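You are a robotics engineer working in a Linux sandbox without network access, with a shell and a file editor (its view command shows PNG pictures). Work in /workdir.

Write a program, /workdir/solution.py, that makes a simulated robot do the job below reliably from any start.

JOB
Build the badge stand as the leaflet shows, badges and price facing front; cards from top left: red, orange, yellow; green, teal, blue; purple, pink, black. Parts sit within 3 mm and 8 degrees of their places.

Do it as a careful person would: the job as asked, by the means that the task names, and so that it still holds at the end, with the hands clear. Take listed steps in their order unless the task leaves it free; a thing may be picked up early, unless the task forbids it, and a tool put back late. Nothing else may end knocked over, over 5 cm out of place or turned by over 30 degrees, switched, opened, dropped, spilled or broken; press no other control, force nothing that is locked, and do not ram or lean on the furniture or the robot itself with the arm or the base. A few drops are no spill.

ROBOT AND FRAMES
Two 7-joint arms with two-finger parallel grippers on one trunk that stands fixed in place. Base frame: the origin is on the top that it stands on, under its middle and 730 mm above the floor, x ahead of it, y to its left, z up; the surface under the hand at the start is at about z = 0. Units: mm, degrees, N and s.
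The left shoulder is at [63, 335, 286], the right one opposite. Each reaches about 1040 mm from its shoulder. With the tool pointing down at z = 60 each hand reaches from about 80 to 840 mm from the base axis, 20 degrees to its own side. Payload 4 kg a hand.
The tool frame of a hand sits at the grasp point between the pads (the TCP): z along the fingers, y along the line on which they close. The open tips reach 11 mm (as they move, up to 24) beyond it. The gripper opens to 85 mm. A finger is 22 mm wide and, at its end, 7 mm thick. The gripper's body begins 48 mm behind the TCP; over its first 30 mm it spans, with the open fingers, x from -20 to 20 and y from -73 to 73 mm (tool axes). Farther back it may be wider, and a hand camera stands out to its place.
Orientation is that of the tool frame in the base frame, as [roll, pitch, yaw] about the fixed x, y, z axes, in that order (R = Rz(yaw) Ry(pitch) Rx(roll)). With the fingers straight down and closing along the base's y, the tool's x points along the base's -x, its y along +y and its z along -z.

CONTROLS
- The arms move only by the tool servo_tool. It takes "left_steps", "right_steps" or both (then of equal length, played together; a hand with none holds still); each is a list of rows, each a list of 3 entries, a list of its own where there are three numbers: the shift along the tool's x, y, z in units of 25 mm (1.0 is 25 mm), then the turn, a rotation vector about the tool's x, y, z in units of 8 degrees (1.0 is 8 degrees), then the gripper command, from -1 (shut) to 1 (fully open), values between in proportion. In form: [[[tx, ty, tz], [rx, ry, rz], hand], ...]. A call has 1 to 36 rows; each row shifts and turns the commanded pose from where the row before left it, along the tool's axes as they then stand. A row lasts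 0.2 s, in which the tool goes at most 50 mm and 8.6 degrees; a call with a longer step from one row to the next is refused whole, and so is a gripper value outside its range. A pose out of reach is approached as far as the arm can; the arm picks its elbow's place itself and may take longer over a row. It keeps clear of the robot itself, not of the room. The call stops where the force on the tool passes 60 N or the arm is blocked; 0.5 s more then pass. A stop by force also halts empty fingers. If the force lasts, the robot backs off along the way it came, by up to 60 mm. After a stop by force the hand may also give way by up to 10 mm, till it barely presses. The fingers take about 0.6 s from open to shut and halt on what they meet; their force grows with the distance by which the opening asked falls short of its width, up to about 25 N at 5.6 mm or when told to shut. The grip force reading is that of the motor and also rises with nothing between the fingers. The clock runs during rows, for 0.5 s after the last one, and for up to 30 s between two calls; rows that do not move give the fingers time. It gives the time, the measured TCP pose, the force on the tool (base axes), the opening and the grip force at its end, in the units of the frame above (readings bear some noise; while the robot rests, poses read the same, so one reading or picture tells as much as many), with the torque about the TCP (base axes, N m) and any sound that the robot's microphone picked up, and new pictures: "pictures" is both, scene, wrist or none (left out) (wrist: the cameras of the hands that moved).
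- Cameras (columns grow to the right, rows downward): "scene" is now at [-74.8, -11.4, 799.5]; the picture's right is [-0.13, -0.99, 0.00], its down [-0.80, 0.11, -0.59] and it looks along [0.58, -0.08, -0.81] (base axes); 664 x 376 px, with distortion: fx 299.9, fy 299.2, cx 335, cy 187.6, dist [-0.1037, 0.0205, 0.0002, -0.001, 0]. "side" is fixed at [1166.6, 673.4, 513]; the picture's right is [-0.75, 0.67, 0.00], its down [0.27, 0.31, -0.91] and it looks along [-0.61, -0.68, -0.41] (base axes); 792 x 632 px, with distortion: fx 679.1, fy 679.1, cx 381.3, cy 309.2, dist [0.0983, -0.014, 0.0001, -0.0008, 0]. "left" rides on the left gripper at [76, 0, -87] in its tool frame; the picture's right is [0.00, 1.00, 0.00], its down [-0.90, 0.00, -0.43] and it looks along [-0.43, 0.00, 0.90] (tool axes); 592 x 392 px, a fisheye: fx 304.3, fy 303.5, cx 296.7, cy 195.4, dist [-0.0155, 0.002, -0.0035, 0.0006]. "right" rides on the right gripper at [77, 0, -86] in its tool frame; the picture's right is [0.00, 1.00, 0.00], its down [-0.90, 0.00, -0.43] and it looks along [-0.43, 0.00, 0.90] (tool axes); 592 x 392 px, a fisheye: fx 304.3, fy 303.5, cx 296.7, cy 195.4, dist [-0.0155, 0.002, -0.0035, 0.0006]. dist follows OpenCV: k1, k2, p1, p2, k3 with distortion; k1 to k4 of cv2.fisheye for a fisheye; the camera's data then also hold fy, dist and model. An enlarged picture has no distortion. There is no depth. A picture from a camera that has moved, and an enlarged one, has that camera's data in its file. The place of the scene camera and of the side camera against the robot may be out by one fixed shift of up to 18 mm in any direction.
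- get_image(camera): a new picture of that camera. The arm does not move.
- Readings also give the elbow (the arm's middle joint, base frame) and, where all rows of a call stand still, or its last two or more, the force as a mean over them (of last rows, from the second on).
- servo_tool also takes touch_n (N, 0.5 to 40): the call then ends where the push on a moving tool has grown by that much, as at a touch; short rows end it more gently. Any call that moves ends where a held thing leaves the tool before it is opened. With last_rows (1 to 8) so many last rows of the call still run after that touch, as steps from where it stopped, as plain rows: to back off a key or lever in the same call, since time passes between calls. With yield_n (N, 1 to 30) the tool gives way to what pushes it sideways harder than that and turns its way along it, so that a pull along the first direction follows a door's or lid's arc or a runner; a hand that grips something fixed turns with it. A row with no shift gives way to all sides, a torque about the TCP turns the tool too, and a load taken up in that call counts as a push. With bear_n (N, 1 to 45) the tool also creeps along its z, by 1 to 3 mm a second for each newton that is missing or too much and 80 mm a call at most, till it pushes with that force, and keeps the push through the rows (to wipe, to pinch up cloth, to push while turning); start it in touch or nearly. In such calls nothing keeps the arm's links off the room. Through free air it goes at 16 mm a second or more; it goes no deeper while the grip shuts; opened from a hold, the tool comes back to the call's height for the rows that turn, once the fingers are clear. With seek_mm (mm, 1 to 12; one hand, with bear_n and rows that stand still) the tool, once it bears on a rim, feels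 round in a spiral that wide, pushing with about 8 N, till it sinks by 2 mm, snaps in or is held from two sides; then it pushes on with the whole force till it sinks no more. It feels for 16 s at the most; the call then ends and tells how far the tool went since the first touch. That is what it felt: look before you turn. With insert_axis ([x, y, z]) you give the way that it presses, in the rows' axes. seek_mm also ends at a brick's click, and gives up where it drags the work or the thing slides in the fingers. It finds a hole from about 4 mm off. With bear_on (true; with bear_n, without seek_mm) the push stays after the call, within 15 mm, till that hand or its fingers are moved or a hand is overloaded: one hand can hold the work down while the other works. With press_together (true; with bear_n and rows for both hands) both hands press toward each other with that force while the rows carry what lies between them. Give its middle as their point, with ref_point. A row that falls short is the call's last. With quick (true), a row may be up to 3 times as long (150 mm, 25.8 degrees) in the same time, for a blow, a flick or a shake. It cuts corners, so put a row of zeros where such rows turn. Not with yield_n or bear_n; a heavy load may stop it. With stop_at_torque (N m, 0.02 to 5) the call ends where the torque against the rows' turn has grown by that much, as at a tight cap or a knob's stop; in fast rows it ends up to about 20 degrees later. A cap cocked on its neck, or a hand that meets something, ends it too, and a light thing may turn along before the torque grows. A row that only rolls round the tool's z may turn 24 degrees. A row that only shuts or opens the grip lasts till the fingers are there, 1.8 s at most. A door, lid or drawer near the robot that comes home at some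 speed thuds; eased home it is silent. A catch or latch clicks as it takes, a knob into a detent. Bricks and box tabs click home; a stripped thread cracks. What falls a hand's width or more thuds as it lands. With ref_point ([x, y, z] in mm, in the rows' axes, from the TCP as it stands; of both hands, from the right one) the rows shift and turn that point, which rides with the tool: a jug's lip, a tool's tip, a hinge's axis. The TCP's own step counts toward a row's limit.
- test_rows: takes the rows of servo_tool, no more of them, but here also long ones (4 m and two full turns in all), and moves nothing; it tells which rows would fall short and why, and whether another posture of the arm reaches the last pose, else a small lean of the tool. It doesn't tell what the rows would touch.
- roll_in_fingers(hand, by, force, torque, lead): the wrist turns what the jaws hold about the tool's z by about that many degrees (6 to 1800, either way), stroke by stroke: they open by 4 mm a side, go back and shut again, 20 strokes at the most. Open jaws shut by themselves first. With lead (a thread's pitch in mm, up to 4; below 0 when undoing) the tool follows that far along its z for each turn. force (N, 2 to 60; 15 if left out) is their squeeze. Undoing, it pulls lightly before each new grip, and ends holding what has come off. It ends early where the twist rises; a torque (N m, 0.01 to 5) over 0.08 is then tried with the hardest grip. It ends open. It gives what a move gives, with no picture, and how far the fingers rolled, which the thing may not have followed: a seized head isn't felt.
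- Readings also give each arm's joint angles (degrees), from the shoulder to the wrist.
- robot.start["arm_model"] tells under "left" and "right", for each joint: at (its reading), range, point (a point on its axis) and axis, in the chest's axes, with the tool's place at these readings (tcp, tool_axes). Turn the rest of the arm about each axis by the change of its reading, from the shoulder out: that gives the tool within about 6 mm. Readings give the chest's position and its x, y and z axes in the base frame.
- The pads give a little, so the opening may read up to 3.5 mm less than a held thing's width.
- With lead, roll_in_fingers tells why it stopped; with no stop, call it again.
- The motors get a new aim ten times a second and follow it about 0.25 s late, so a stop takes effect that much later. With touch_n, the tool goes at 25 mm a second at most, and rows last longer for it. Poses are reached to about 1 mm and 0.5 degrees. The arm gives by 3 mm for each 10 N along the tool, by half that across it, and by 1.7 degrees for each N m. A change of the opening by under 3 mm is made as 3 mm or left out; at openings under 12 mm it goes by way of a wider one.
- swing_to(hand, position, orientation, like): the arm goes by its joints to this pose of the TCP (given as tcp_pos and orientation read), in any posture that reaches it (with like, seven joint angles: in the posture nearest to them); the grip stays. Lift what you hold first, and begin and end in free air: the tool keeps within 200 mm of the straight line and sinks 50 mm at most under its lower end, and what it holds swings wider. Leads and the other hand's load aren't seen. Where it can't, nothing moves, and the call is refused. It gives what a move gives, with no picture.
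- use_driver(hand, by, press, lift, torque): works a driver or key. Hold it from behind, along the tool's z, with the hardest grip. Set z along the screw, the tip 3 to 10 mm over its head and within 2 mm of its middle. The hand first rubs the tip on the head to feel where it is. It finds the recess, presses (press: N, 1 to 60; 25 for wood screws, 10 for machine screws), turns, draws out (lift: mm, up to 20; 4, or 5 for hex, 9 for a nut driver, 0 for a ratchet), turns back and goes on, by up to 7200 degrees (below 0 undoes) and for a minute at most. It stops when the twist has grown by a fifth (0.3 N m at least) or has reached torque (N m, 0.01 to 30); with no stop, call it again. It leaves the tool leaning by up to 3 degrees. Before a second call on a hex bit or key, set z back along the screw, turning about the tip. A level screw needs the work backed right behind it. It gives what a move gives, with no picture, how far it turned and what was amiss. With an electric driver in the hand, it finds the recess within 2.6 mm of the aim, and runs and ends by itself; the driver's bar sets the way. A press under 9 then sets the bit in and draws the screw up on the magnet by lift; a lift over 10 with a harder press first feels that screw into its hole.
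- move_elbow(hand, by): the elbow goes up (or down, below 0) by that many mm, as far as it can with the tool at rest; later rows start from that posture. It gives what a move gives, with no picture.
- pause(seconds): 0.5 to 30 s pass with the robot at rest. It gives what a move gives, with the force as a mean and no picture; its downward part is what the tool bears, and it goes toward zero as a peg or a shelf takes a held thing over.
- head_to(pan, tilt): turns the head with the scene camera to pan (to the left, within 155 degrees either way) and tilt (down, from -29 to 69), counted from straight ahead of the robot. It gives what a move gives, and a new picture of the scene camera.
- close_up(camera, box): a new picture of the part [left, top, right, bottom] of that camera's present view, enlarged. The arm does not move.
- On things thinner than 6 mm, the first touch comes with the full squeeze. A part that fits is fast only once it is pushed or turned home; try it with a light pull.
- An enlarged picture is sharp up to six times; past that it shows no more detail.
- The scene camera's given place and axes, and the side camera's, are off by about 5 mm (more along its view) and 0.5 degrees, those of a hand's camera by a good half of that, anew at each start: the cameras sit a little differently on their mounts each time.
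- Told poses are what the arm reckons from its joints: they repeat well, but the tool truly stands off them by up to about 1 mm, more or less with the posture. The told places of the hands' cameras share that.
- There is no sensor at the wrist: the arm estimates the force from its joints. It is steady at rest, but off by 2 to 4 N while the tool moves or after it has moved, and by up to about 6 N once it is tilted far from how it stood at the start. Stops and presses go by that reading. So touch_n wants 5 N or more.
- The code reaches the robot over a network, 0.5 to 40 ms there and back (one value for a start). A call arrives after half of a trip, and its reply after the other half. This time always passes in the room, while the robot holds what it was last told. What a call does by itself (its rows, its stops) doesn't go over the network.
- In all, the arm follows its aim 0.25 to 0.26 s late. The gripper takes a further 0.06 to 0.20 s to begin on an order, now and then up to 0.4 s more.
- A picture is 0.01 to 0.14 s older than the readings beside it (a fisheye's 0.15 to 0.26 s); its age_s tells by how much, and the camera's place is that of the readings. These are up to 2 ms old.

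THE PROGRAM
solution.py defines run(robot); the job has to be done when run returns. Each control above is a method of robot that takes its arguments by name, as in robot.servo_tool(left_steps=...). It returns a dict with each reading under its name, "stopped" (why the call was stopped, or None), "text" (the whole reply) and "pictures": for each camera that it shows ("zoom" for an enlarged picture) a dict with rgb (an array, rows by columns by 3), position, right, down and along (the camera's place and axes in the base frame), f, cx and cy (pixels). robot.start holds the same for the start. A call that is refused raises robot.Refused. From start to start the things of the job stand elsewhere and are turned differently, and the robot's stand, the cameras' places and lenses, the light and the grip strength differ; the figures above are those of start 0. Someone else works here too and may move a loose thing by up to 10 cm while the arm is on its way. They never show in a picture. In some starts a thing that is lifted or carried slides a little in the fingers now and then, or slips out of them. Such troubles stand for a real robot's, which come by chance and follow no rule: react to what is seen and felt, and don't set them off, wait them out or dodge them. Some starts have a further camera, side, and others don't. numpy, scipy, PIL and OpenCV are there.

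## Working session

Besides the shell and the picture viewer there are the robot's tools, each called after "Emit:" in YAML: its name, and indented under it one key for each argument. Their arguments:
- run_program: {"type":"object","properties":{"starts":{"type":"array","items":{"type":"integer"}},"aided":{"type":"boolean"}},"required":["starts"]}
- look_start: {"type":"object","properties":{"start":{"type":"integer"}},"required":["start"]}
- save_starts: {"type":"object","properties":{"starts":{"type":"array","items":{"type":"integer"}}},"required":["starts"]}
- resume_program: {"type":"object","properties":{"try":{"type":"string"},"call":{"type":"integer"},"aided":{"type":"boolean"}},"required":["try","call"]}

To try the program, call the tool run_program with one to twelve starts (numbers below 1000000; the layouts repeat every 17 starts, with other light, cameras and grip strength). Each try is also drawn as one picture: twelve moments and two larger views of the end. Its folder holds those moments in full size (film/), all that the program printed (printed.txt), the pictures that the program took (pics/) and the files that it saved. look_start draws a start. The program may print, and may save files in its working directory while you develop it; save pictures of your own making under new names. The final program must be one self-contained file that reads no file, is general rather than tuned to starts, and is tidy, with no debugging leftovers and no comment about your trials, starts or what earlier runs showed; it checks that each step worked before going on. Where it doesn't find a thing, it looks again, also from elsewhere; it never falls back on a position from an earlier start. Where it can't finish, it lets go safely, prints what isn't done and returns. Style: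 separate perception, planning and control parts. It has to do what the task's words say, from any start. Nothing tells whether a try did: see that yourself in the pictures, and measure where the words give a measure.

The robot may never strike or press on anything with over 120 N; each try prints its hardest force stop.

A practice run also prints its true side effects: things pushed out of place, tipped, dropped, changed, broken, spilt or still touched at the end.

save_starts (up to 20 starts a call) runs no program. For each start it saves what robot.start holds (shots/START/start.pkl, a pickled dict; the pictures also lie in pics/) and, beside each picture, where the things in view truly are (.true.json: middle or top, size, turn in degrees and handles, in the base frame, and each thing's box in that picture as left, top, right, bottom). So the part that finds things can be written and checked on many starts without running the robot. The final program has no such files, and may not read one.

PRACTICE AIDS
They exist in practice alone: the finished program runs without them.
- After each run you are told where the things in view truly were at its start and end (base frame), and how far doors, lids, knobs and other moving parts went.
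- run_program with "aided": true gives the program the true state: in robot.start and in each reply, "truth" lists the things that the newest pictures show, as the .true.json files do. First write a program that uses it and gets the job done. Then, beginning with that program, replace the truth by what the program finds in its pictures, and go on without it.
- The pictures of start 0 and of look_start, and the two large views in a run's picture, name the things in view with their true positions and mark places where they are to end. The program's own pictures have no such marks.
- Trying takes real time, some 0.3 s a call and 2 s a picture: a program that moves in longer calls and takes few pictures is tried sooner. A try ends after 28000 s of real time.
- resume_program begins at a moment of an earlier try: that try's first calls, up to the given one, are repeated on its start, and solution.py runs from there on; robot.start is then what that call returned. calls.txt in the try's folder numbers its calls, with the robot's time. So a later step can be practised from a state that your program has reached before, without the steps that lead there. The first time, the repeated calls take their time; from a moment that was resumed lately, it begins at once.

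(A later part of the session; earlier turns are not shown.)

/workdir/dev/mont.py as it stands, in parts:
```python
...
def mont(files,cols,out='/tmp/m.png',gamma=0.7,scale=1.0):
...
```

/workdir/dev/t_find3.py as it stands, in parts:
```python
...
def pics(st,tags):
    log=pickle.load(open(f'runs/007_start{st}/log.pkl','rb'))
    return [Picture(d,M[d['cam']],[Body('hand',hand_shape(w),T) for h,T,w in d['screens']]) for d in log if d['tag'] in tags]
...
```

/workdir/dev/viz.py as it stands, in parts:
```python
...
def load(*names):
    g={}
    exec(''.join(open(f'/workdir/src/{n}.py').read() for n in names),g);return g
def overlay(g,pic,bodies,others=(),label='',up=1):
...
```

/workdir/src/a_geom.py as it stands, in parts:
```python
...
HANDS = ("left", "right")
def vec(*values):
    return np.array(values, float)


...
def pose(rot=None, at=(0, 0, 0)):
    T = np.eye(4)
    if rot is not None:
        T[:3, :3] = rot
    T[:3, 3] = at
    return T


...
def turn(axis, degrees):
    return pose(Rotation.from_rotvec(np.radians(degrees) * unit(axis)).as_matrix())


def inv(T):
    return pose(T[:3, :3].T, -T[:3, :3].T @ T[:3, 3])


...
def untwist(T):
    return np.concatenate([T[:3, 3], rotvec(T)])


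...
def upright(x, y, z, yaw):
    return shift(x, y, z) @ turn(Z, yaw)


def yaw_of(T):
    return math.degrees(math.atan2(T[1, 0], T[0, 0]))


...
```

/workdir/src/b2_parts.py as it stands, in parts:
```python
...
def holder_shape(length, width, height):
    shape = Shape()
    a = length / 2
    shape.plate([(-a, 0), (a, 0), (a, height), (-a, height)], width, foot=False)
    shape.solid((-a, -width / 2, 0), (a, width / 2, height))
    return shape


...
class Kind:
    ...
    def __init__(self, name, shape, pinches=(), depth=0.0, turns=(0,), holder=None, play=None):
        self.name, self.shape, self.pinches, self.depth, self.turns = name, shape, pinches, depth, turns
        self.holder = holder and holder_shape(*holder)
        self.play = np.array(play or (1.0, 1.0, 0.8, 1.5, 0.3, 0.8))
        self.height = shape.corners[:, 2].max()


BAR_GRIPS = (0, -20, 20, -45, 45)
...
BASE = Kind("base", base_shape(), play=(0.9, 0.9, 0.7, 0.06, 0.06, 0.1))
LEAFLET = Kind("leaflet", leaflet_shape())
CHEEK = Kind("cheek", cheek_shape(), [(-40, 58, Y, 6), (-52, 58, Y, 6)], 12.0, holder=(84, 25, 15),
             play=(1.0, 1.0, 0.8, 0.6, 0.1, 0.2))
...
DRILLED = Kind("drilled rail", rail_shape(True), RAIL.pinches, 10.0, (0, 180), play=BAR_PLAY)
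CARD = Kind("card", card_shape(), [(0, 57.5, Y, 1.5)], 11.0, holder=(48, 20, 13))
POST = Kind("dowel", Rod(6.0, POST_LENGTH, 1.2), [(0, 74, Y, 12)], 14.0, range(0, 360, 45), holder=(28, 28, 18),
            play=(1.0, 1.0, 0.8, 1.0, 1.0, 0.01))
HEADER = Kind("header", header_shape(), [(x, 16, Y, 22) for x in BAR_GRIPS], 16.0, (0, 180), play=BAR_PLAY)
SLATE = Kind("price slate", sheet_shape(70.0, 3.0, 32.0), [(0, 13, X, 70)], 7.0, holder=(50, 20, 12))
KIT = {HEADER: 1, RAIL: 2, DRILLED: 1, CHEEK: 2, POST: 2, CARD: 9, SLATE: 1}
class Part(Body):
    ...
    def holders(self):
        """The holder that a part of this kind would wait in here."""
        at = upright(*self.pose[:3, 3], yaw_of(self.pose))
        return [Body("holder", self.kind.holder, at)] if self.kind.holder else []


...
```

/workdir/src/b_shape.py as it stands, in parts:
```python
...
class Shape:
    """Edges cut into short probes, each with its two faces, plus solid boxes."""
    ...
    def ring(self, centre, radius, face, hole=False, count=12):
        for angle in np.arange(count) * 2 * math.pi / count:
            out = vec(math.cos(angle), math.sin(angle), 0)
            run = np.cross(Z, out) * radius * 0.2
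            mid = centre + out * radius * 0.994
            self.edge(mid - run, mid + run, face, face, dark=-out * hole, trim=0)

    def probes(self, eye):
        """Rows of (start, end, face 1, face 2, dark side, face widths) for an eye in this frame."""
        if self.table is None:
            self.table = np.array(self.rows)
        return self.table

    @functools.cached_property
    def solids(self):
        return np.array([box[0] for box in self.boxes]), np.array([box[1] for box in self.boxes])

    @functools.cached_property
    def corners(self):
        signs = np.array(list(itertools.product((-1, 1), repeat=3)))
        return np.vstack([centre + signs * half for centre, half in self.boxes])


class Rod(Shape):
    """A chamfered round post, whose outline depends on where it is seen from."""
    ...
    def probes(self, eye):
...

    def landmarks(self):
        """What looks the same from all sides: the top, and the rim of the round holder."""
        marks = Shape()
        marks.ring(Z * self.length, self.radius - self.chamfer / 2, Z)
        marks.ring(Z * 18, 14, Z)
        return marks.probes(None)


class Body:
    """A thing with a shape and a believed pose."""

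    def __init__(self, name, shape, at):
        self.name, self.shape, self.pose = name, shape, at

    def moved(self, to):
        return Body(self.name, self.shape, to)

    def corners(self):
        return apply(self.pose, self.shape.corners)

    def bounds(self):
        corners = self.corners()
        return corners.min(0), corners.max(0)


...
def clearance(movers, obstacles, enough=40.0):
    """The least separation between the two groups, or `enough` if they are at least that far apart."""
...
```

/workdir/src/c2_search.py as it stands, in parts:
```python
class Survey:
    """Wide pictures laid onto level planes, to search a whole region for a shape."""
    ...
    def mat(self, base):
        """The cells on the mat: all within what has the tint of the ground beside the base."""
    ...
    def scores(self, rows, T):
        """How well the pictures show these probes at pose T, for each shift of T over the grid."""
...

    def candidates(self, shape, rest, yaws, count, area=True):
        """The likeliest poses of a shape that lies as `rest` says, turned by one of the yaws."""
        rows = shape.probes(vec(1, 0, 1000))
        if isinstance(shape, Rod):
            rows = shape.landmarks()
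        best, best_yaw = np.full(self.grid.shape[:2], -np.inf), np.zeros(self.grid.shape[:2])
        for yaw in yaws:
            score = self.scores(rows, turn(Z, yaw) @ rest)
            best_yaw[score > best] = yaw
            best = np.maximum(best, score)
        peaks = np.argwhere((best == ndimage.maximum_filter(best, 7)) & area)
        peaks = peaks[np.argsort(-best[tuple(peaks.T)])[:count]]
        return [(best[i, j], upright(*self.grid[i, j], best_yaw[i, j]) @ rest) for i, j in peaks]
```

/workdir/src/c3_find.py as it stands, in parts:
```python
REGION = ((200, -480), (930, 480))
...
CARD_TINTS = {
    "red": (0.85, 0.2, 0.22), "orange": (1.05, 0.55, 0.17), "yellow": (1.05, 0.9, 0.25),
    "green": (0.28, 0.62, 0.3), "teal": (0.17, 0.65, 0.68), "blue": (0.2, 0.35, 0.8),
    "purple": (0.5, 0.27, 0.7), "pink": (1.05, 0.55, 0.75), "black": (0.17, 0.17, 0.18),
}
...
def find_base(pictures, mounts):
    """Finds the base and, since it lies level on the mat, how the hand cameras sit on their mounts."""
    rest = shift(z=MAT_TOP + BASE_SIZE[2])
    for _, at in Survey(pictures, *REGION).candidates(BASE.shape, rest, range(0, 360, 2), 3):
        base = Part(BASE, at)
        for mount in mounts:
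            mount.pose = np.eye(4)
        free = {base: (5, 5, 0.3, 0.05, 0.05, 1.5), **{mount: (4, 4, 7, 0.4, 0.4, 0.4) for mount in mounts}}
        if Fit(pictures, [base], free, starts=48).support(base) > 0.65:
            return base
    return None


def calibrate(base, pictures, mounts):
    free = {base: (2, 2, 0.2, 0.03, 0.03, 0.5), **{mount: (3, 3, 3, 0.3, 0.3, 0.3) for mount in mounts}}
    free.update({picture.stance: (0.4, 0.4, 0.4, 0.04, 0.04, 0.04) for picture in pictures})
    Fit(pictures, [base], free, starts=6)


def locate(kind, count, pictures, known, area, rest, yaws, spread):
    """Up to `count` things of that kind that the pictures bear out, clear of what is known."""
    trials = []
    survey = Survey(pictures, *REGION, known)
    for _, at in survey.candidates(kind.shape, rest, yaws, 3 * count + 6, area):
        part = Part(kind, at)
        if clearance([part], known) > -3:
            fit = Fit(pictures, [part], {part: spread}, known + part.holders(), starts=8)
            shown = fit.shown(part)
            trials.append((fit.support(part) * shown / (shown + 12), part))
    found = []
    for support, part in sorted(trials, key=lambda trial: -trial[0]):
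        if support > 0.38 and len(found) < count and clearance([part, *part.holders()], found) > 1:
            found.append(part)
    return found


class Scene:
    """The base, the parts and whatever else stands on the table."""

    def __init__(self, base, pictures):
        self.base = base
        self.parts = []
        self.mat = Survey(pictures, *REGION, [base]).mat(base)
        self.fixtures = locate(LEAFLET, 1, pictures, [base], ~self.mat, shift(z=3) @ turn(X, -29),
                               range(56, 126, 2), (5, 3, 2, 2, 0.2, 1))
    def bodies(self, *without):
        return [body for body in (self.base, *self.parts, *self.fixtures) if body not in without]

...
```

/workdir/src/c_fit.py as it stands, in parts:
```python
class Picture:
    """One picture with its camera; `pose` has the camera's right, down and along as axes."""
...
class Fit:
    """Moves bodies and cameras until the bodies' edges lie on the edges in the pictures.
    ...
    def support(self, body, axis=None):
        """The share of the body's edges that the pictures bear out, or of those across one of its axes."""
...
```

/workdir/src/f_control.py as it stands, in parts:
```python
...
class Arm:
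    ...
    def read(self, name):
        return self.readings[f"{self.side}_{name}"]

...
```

View /tmp/m.png

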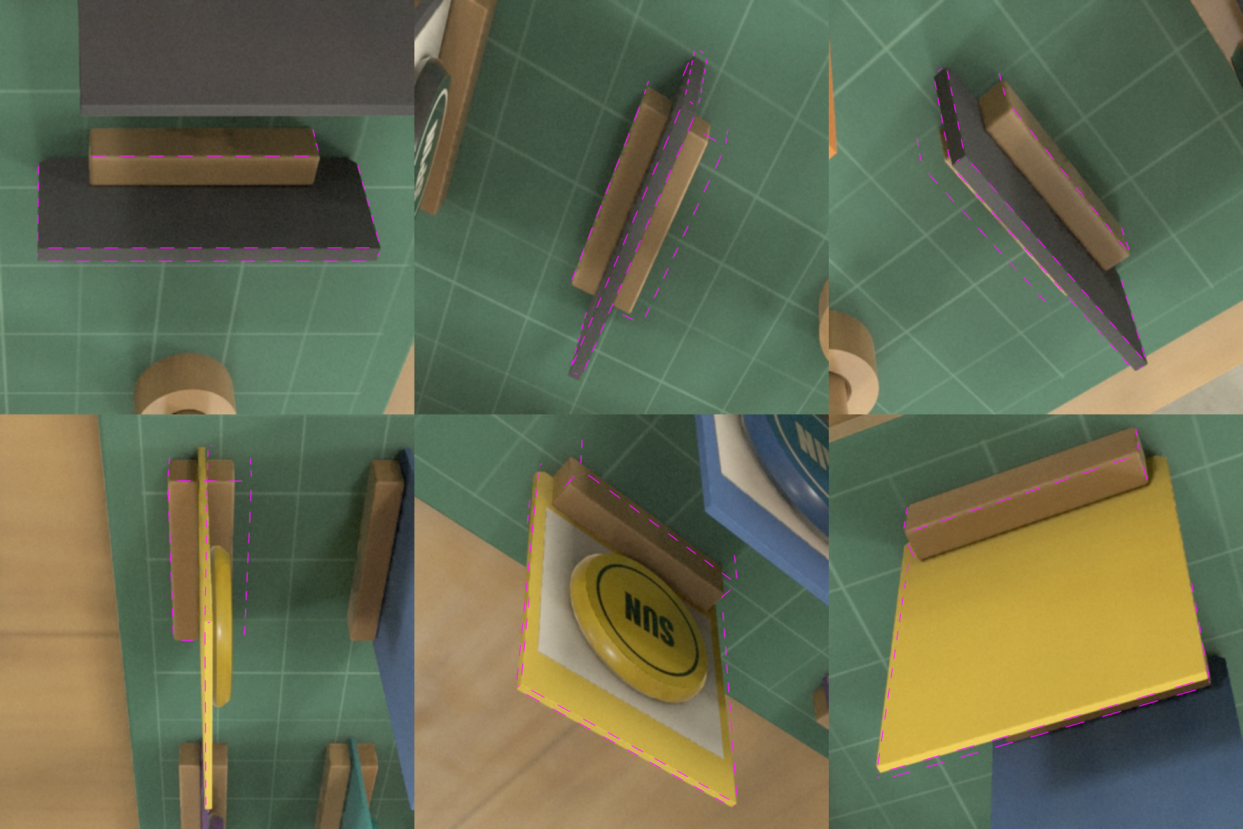

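```bash
cd /workdir && cat > dev/t_hold.py <<'EOF'
import pickle,sys,time,json,numpy as np,glob
sys.path.insert(0,'dev');from viz import *
g=load('a_geom','b_shape','b2_parts','c_fit','c2_search','c3_find');globals().update(g)
np.set_printoptions(suppress=True,precision=2,linewidth=200)
log=pickle.load(open('runs/006_start0/log.pkl','rb'))
M={h:Body('m',None,T) for h,T in pickle.load(open('/tmp/mount0.pkl','rb')).items()}
ims=[]
for idx,k,at,Ls,Ws,Hs in[((20,22,24),SLATE,upright(660,320,9,90),(48,50,52),(15,15.6,16.2),(8,10,12)),((25,26,27,28),CARD,upright(463,320,9,90)@turn(X,1),(40,42,44,46),(13.6,14.3,15),(8,10,12)),((15,16,17,18),CHEEK,upright(725,125,9,-90),(80,84),(18.6,22.6,26.6),(12,14,16))]:
    P=[Picture(log[i],M[log[i]['cam']]) for i in idx];p=Part(k,at);h=p.holders()[0]
    f=Fit(P,[p],{p:[.2,.3,.1,1.5,.1,.1],**{q.stance:[1,1,1,.1,.1,.1] for q in P}},[h]);print(f.support(p),untwist(inv(at)@p.pose))
    res=[]
    for d in itertools.product(Ls,Ws,Hs):
        h=Body('h',holder_shape(*d),upright(*at[:3,3],yaw_of(at)));f=Fit(P,[h],{h:[.3,.3,.2,.05,.05,.1]},[p],starts=2);res.append((round(float(f.support(h)),2),d,h))
    res.sort(key=lambda r:-r[0]);print([r[:2] for r in res[:4]])
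    ims+=[overlay(g,q,[p,res[0][2]]) for q in P[:3]]
mont(ims,3,scale=.55)
EOF
python3 dev/t_hold.py
```

```text
0.7566845904171465 [ 0.05  0.14 -0.02  0.29  0.01 -0.01]
[(0.61, (48, 15.6, 12)), (0.6, (48, 16.2, 12)), (0.57, (50, 15.6, 12)), (0.56, (52, 15.6, 12))]
0.6620148191495272 [ 0.01  0.73  0.01  0.64  0.04 -0.03]
[(0.36, (46, 13.6, 8)), (0.35, (42, 13.6, 8)), (0.31, (40, 13.6, 8)), (0.24, (42, 15, 10))]
0.7795530979256592 [-0.07 -0.11 -0.03 -0.11 -0.03 -0.05]
[(0.62, (80, 26.6, 14)), (0.5, (80, 22.6, 12)), (0.46, (84, 26.6, 14)), (0.41, (84, 22.6, 12))]
```

View /tmp/m.png

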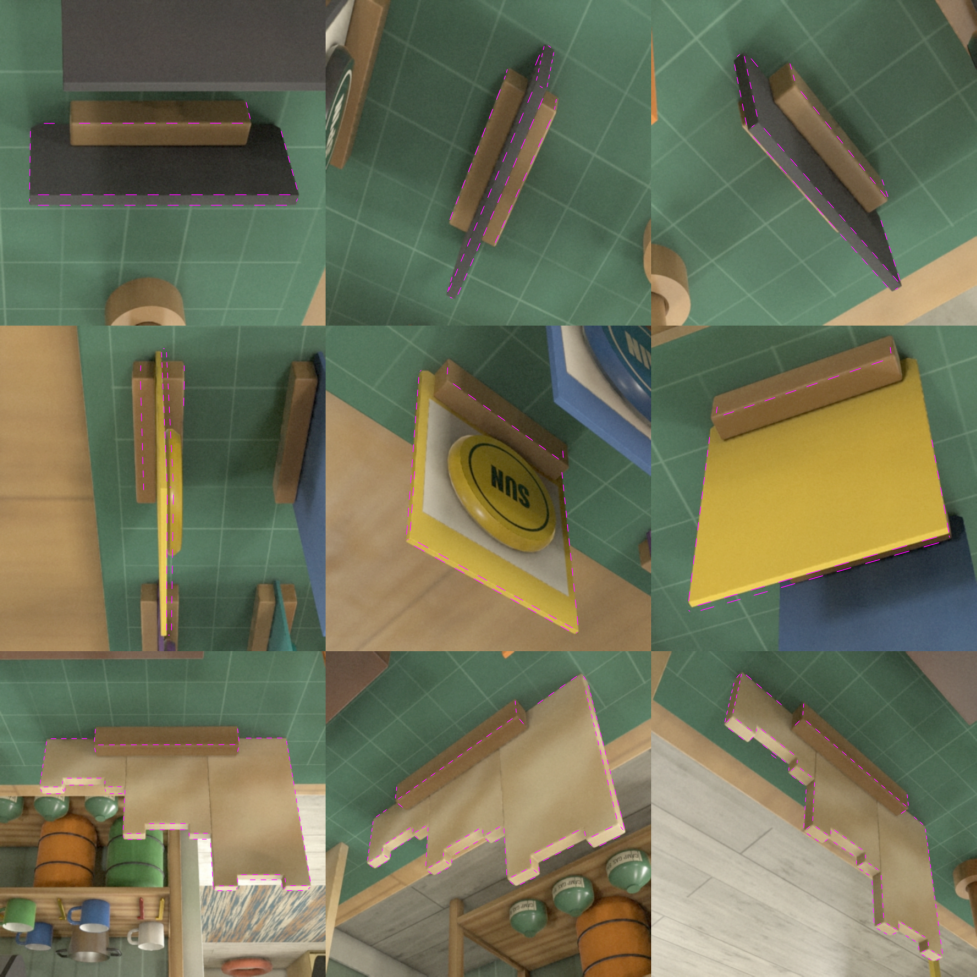

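```bash
cd /workdir && cat > dev/t_hold.py <<'EOF'
import pickle,sys,time,json,numpy as np,glob
sys.path.insert(0,'dev');from viz import *
g=load('a_geom','b_shape','b2_parts','c_fit','c2_search','c3_find');globals().update(g)
np.set_printoptions(suppress=True,precision=2,linewidth=200)
log=pickle.load(open('runs/006_start0/log.pkl','rb'))
M={h:Body('m',None,T) for h,T in pickle.load(open('/tmp/mount0.pkl','rb')).items()}
print([log[i]['cam'] for i in (25,26,27,28)])
for lean,st in((-2,24),(-1,24),(0,24),(0,100),(1,24),(2,24),(-2,24)):
    at=upright(463,320,9,90)@turn(X,lean)
    P=[Picture(log[i],M[log[i]['cam']]) for i in (25,26,27,28)];p=Part(CARD,at);h=p.holders()[0]
    f=Fit(P,[p],{p:[.5,.5,.3,2,.1,.1],**{q.stance:[.5,.5,.5,.05,.05,.05] for q in P}},[h],starts=st);print(lean,round(f.score,1),round(f.support(p),2),untwist(inv(upright(463,320,9,90))@p.pose))
res=[]
for d in itertools.product((40,42,44,46),(14.3,15.3,16.3),(8,10,12)):
    h=Body('h',holder_shape(*d),upright(*at[:3,3],yaw_of(at)));f=Fit(P,[h],{h:[.3,.3,.2,.05,.05,.1]},[p],starts=2);res.append((round(float(f.support(h)),2),d,h))
res.sort(key=lambda r:-r[0]);print([r[:2] for r in res[:4]])
mont([overlay(g,q,[p,res[0][2]]) for q in P],4,scale=.75)
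EOF
python3 dev/t_hold.py
```

```text
['left', 'left', 'left', 'left']
-2 65.5 0.56 [ 0.14  0.8  -0.01 -0.74  0.01 -0.03]
-1 62.1 0.54 [ 0.12  0.58  0.04 -0.6   0.01 -0.04]
0 62.6 0.56 [ 0.17  0.81  0.04 -0.73  0.01 -0.03]
0 62.6 0.56 [ 0.17  0.81  0.04 -0.73  0.01 -0.03]
1 65.2 0.57 [ 0.14  0.93  0.02 -0.6   0.02 -0.03]
2 62.8 0.56 [ 0.15  0.73  0.03 -0.81  0.01 -0.04]
-2 65.5 0.56 [ 0.14  0.8  -0.01 -0.74  0.01 -0.03]
[(0.14, (44, 16.3, 8)), (0.13, (40, 15.3, 8)), (0.13, (42, 15.3, 8)), (0.13, (46, 15.3, 8))]
```

View /tmp/m.png

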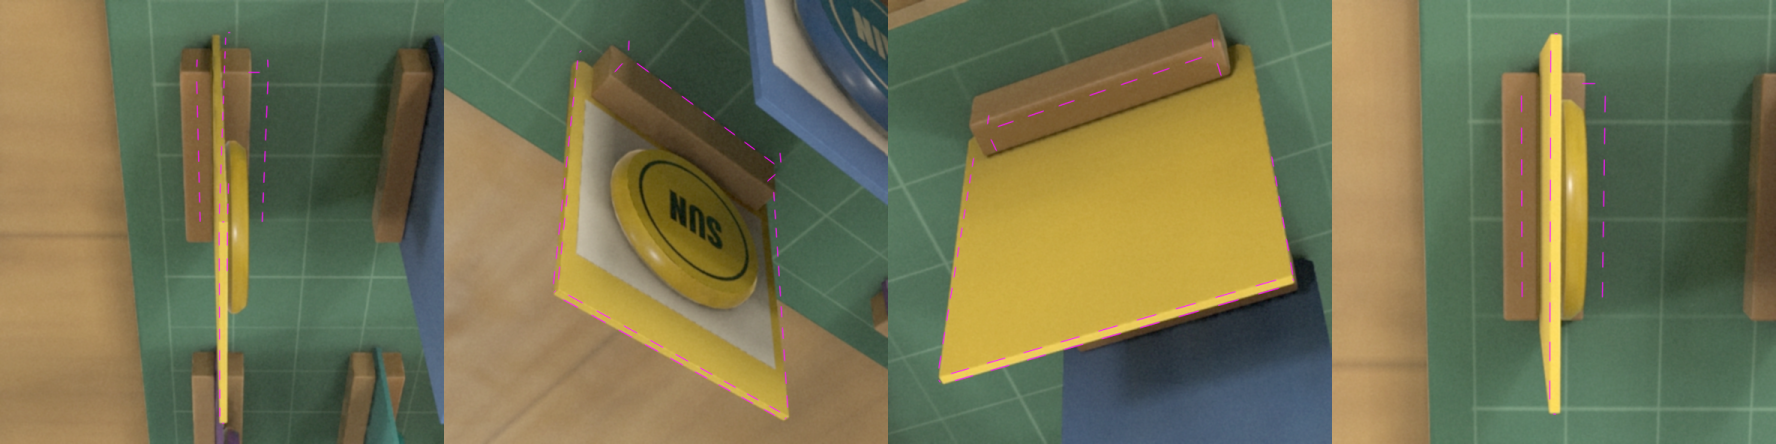

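```bash
cd /workdir && sed -i 's/upright(463,320,9,90)@turn(X,lean)/upright(460.5,320,9,90)@turn(X,lean)/; s/p:\[.5,.5,.3,2,.1,.1\]/p:[1.5,1.5,.3,2,.1,.1]/; s/h:\[.3,.3,.2,.05,.05,.1\]/h:[.5,.8,.2,.05,.05,.1]/' dev/t_hold.py && python3 dev/t_hold.py
```

```text
['left', 'left', 'left', 'left']
-2 106.9 0.78 [ 0.01  3.94 -0.11  1.72  0.05 -0.02]
-1 107.7 0.78 [ 0.    3.95 -0.09  1.73  0.05 -0.02]
0 108.7 0.78 [ 0.01  3.98 -0.08  1.76  0.05 -0.02]
0 102.0 0.75 [ 0.13  3.62 -0.09  1.8   0.04 -0.03]
1 108.6 0.78 [ 0.01  3.95 -0.06  1.74  0.05 -0.02]
2 108.8 0.78 [ 0.03  3.98 -0.04  1.77  0.05 -0.02]
-2 106.9 0.78 [ 0.01  3.94 -0.11  1.72  0.05 -0.02]
[(0.6, (46, 16.3, 10)), (0.55, (46, 16.3, 12)), (0.52, (46, 15.3, 10)), (0.49, (40, 15.3, 10))]
```

View /tmp/m.png

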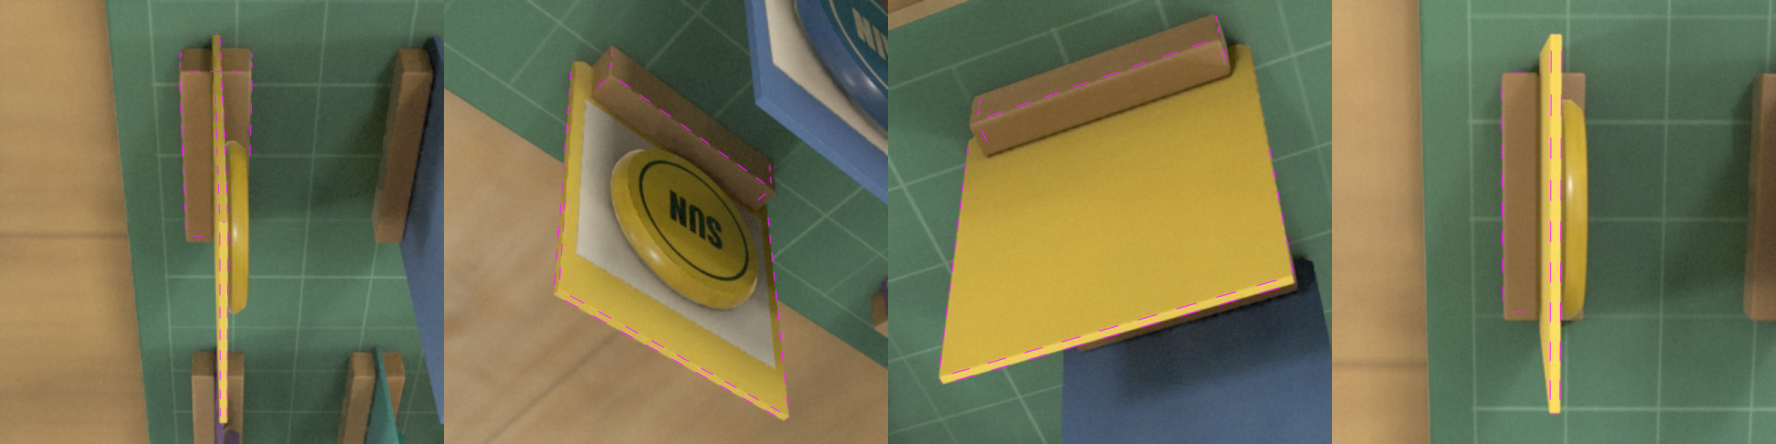

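```bash
cd /workdir && python3 - <<'EOF'
p='src/b_shape.py';s=open(p).read()
a=s.index('    def landmarks(self):');b=s.index('class Body:')
s=s[:a]+'''    def landmarks(self):
        top = Shape()
        top.ring(Z * self.length, self.radius - self.chamfer / 2, Z)
        return top.landmarks()


'''+s[b:]
s=s.replace('''    @functools.cached_property
    def solids(self):''','''    def landmarks(self):
        """The probes that lie the same from wherever they are seen."""
        return self.probes(None)

    @functools.cached_property
    def solids(self):''')
open(p,'w').write(s)
p='src/b2_parts.py';s=open(p).read()
s=s.replace("self.holder = holder and holder_shape(*holder)","self.holder = holder")
s=s.replace("holder=(84, 25, 15)","holder=holder_shape(80, 26.6, 14)").replace("holder=(48, 20, 13)","holder=holder_shape(48, 16.3, 10)")
s=s.replace("holder=(28, 28, 18)","holder=Rod(14, 18, 0.3)").replace("holder=(50, 20, 12)","holder=holder_shape(48, 15.8, 12)")
s=s.replace('''        self.height = shape.corners[:, 2].max()
''','''        self.height = shape.corners[:, 2].max()
        self.landmarks = np.vstack([s.landmarks() for s in (shape, holder) if s])
''')
open(p,'w').write(s)
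p='src/c2_search.py';s=open(p).read()
s=s.replace('''    def candidates(self, shape, rest, yaws, count, area=True):
        """The likeliest poses of a shape that lies as `rest` says, turned by one of the yaws."""
        rows = shape.probes(vec(1, 0, 1000))
        if isinstance(shape, Rod):
            rows = shape.landmarks()
''','''    def candidates(self, kind, rest, yaws, count, area=True):
        """The likeliest poses of a thing that lies as `rest` says, turned by one of the yaws."""
''').replace("self.scores(rows, turn(Z, yaw) @ rest)","self.scores(kind.landmarks, turn(Z, yaw) @ rest)")
s=s.replace("return [(best[i, j], upright(*self.grid[i, j], best_yaw[i, j]) @ rest) for i, j in peaks]","return [upright(*self.grid[i, j], best_yaw[i, j]) @ rest for i, j in peaks]")
s=s.replace("best == ndimage.maximum_filter(best, 7)","best == ndimage.maximum_filter(best, 11)")
open(p,'w').write(s)
p='src/c3_find.py';s=open(p).read()
s=s.replace("for _, at in Survey(pictures, *REGION).candidates(BASE.shape,","for at in Survey(pictures, *REGION).candidates(BASE,")
a=s.index("    for _, at in survey.candidates");b=s.index("class Scene")
s=s[:a]+'''    for at in survey.candidates(kind, rest, yaws, 2 * count + 8, area):
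        group = [Part(kind, at)]
        group += group[0].holders()
        if clearance(group, known) > -3:
            fit = Fit(pictures, group, dict.fromkeys(group, spread), known, starts=8)
            shown = [fit.shown(body) for body in group]
            trials.append((np.dot(shown, [fit.support(body) for body in group]) / (sum(shown) + 20), group))
    found, taken = [], []
    for support, group in sorted(trials, key=lambda trial: -trial[0]):
        if support > 0.38 and len(found) < count and clearance(group, taken) > 1:
            found.append(group[0])
            taken += group
    locate.trials=[(round(float(s),2),g[0].pose[:2,3].round().tolist(),g[0] in found) for s,g in sorted(trials, key=lambda trial: -trial[0])]
    print(kind.name,[t[0] for t in locate.trials if t[2]],[t[:2] for t in locate.trials if not t[2]][:3])
    return found


'''+s[b:]
s=s.replace('''    "red": (0.85, 0.2, 0.22), "orange": (1.05, 0.55, 0.17), "yellow": (1.05, 0.9, 0.25),
    "green": (0.28, 0.62, 0.3), "teal": (0.17, 0.65, 0.68), "blue": (0.2, 0.35, 0.8),
    "purple": (0.5, 0.27, 0.7), "pink": (1.05, 0.55, 0.75), "black": (0.17, 0.17, 0.18),''','''    "red": (0.81, 0.31, 0.3), "orange": (1.05, 0.63, 0.34), "yellow": (1.08, 0.94, 0.38),
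    "green": (0.43, 0.66, 0.44), "teal": (0.3, 0.61, 0.65), "blue": (0.32, 0.45, 0.74),
    "purple": (0.52, 0.39, 0.66), "pink": (1.02, 0.69, 0.82), "black": (0.26, 0.26, 0.27),''')
open(p,'w').write(s)
EOF
python3 dev/t_find3.py 7 13 14 15 | cut -c1-330 | grep -v '^leafl('
```

```text
leaflet [0.85] [(0.71, [377.0, -249.0]), (0.58, [385.0, -64.0]), (0.56, [386.0, -37.0])]
header [0.57] [(0.45, [452.0, 53.0]), (0.44, [630.0, -320.0]), (0.43, [453.0, 68.0])]
plain rail [0.74, 0.67, 0.62] [(0.56, [448.0, 112.0]), (0.51, [445.0, -13.0]), (0.44, [674.0, -259.0])]
cheek [0.64, 0.59] [(0.33, [733.0, -11.0]), (0.31, [733.0, 31.0]), (0.31, [724.0, 103.0])]
dowel [0.55, 0.47] [(0.26, [453.0, 229.0]), (0.25, [537.0, 229.0]), (0.24, [642.0, 333.0])]
card [0.62, 0.6, 0.6, 0.57, 0.57, 0.56, 0.55, 0.55, 0.5] [(0.42, [540.0, 196.0]), (0.4, [486.0, 195.0]), (0.35, [534.0, 349.0])]
price slate [0.45] [(0.34, [749.0, 215.0]), (0.27, [750.0, 184.0]), (0.27, [749.0, -202.0])]
7 3.494020938873291 10.287341594696045 37.85205578804016 lacking 0
leaflet [0.84] [(0.7, [372.0, -167.0]), (0.66, [377.0, -234.0]), (0.63, [436.0, -39.0])]
header [0.61] [(0.51, [761.0, -87.0]), (0.45, [761.0, -49.0]), (0.37, [580.0, -268.0])]
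plain rail [0.71, 0.66, 0.65] [(0.3, [621.0, -359.0]), (0.3, [604.0, -359.0]), (0.29, [718.0, 14.0])]
cheek [0.64, 0.6] [(0.32, [730.0, 13.0]), (0.31, [730.0, 32.0]), (0.31, [725.0, 97.0])]
dowel [0.51, 0.5] [(0.23, [537.0, 227.0]), (0.22, [453.0, 219.0]), (0.19, [470.0, 361.0])]
card [0.62, 0.59, 0.58, 0.57, 0.57, 0.56, 0.52, 0.52, 0.51] [(0.41, [542.0, 194.0]), (0.4, [491.0, 192.0]), (0.39, [467.0, 272.0])]
price slate [0.46] [(0.36, [513.0, -293.0]), (0.3, [751.0, 128.0]), (0.28, [751.0, 118.0])]
13 3.4785380363464355 10.832524538040161 44.494529485702515 lacking 0
leaflet [0.76] [(0.67, [386.0, -97.0]), (0.64, [349.0, -202.0]), (0.63, [386.0, -52.0])]
header [0.65] [(0.38, [550.0, -255.0]), (0.35, [568.0, -141.0]), (0.35, [567.0, -163.0])]
plain rail [0.7, 0.67, 0.64] [(0.52, [508.0, -157.0]), (0.29, [668.0, 15.0]), (0.28, [668.0, 65.0])]
cheek [0.68, 0.61] [(0.37, [677.0, 47.0]), (0.33, [672.0, 14.0]), (0.33, [696.0, -42.0])]
dowel [0.57, 0.51] [(0.32, [505.0, 215.0]), (0.3, [508.0, 325.0]), (0.27, [537.0, 227.0])]
card [0.65, 0.64, 0.62, 0.56, 0.56, 0.55, 0.54, 0.53] [(0.45, [468.0, 272.0]), (0.39, [533.0, 247.0]), (0.39, [440.0, 192.0])]
price slate [0.47] [(0.35, [464.0, -280.0]), (0.32, [478.0, -279.0]), (0.3, [490.0, -278.0])]
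14 2.5304439067840576 9.987533330917358 39.322718381881714 lacking 1
leaflet [0.8] [(0.64, [372.0, -192.0]), (0.61, [486.0, 4.0]), (0.61, [486.0, -38.0])]
header [0.6] [(0.47, [682.0, -321.0]), (0.4, [628.0, -236.0]), (0.38, [629.0, -291.0])]
plain rail [0.74, 0.69, 0.68] [(0.49, [564.0, -212.0]), (0.44, [564.0, -266.0]), (0.33, [825.0, 6.0])]
cheek [0.63, 0.61] [(0.36, [778.0, 49.0]), (0.33, [777.0, 1.0]), (0.31, [560.0, 315.0])]
dowel [0.54, 0.51] [(0.26, [680.0, 213.0]), (0.23, [538.0, 231.0]), (0.22, [584.0, 224.0])]
card [0.63, 0.63, 0.63, 0.62, 0.6, 0.57, 0.56, 0.55, 0.49] [(0.38, [563.0, 274.0]), (0.38, [512.0, 274.0]), (0.35, [585.0, 348.0])]
price slate [0.47] [(0.3, [810.0, 102.0]), (0.28, [815.0, -106.0]), (0.26, [810.0, 52.0])]
15 3.1981735229492188 12.077751874923706 42.195059299468994 lacking 0
```

```bash
cd /workdir && cat > dev/t_x.py <<'EOF'
exec(open('dev/t_find3.py').read().split('for st in')[0])
st=14;M={h:Body('mount',None,np.eye(4)) for h in HANDS}
W=pics(st,['wide']);C=pics(st,['cal'])
B=find_base(W,list(M.values()));calibrate(B,W+C,list(M.values()))
S=Scene(B,W);sv=Survey(W,*REGION,S.bodies())
sc=sv.scores(CARD.landmarks,upright(0,0,9,90))
im=np.dstack([np.clip(sc*400,0,255)]*3).astype(np.uint8);im[~S.mat,0]=90
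mont([cv2.resize(im,None,fx=1.2,fy=1.2)]+[np.ascontiguousarray((W[i].rgb[...,::-1]*(0.5+.5*sv.fields[i][...,3:])).astype(np.uint8)) for i in(0,3)],3,gamma=1)
i,j=(411-200)//2,(319+480)//2;print(sc[i-2:i+3,j-2:j+3],S.mat[i,j])
p=Part(CARD,upright(411,319,9,90));h=p.holders()[0];f=Fit(W,[p,h],dict.fromkeys([p,h],(2,2,.5,1.5,.3,2)),S.bodies());print(f.support(p),f.support(h),p.pose[:3,3])
EOF
python3 dev/t_x.py
```

```text
leaflet [0.76] [(0.67, [386.0, -97.0]), (0.64, [349.0, -202.0]), (0.63, [386.0, -52.0])]
[[0.2  0.25 0.3  0.3  0.27]
 [0.24 0.31 0.37 0.36 0.3 ]
 [0.31 0.39 0.46 0.44 0.37]
 [0.33 0.42 0.48 0.46 0.39]
 [0.33 0.41 0.47 0.45 0.38]] False
0.6266671407182289 0.4295293159076602 [410.9  318.99   9.36]
```

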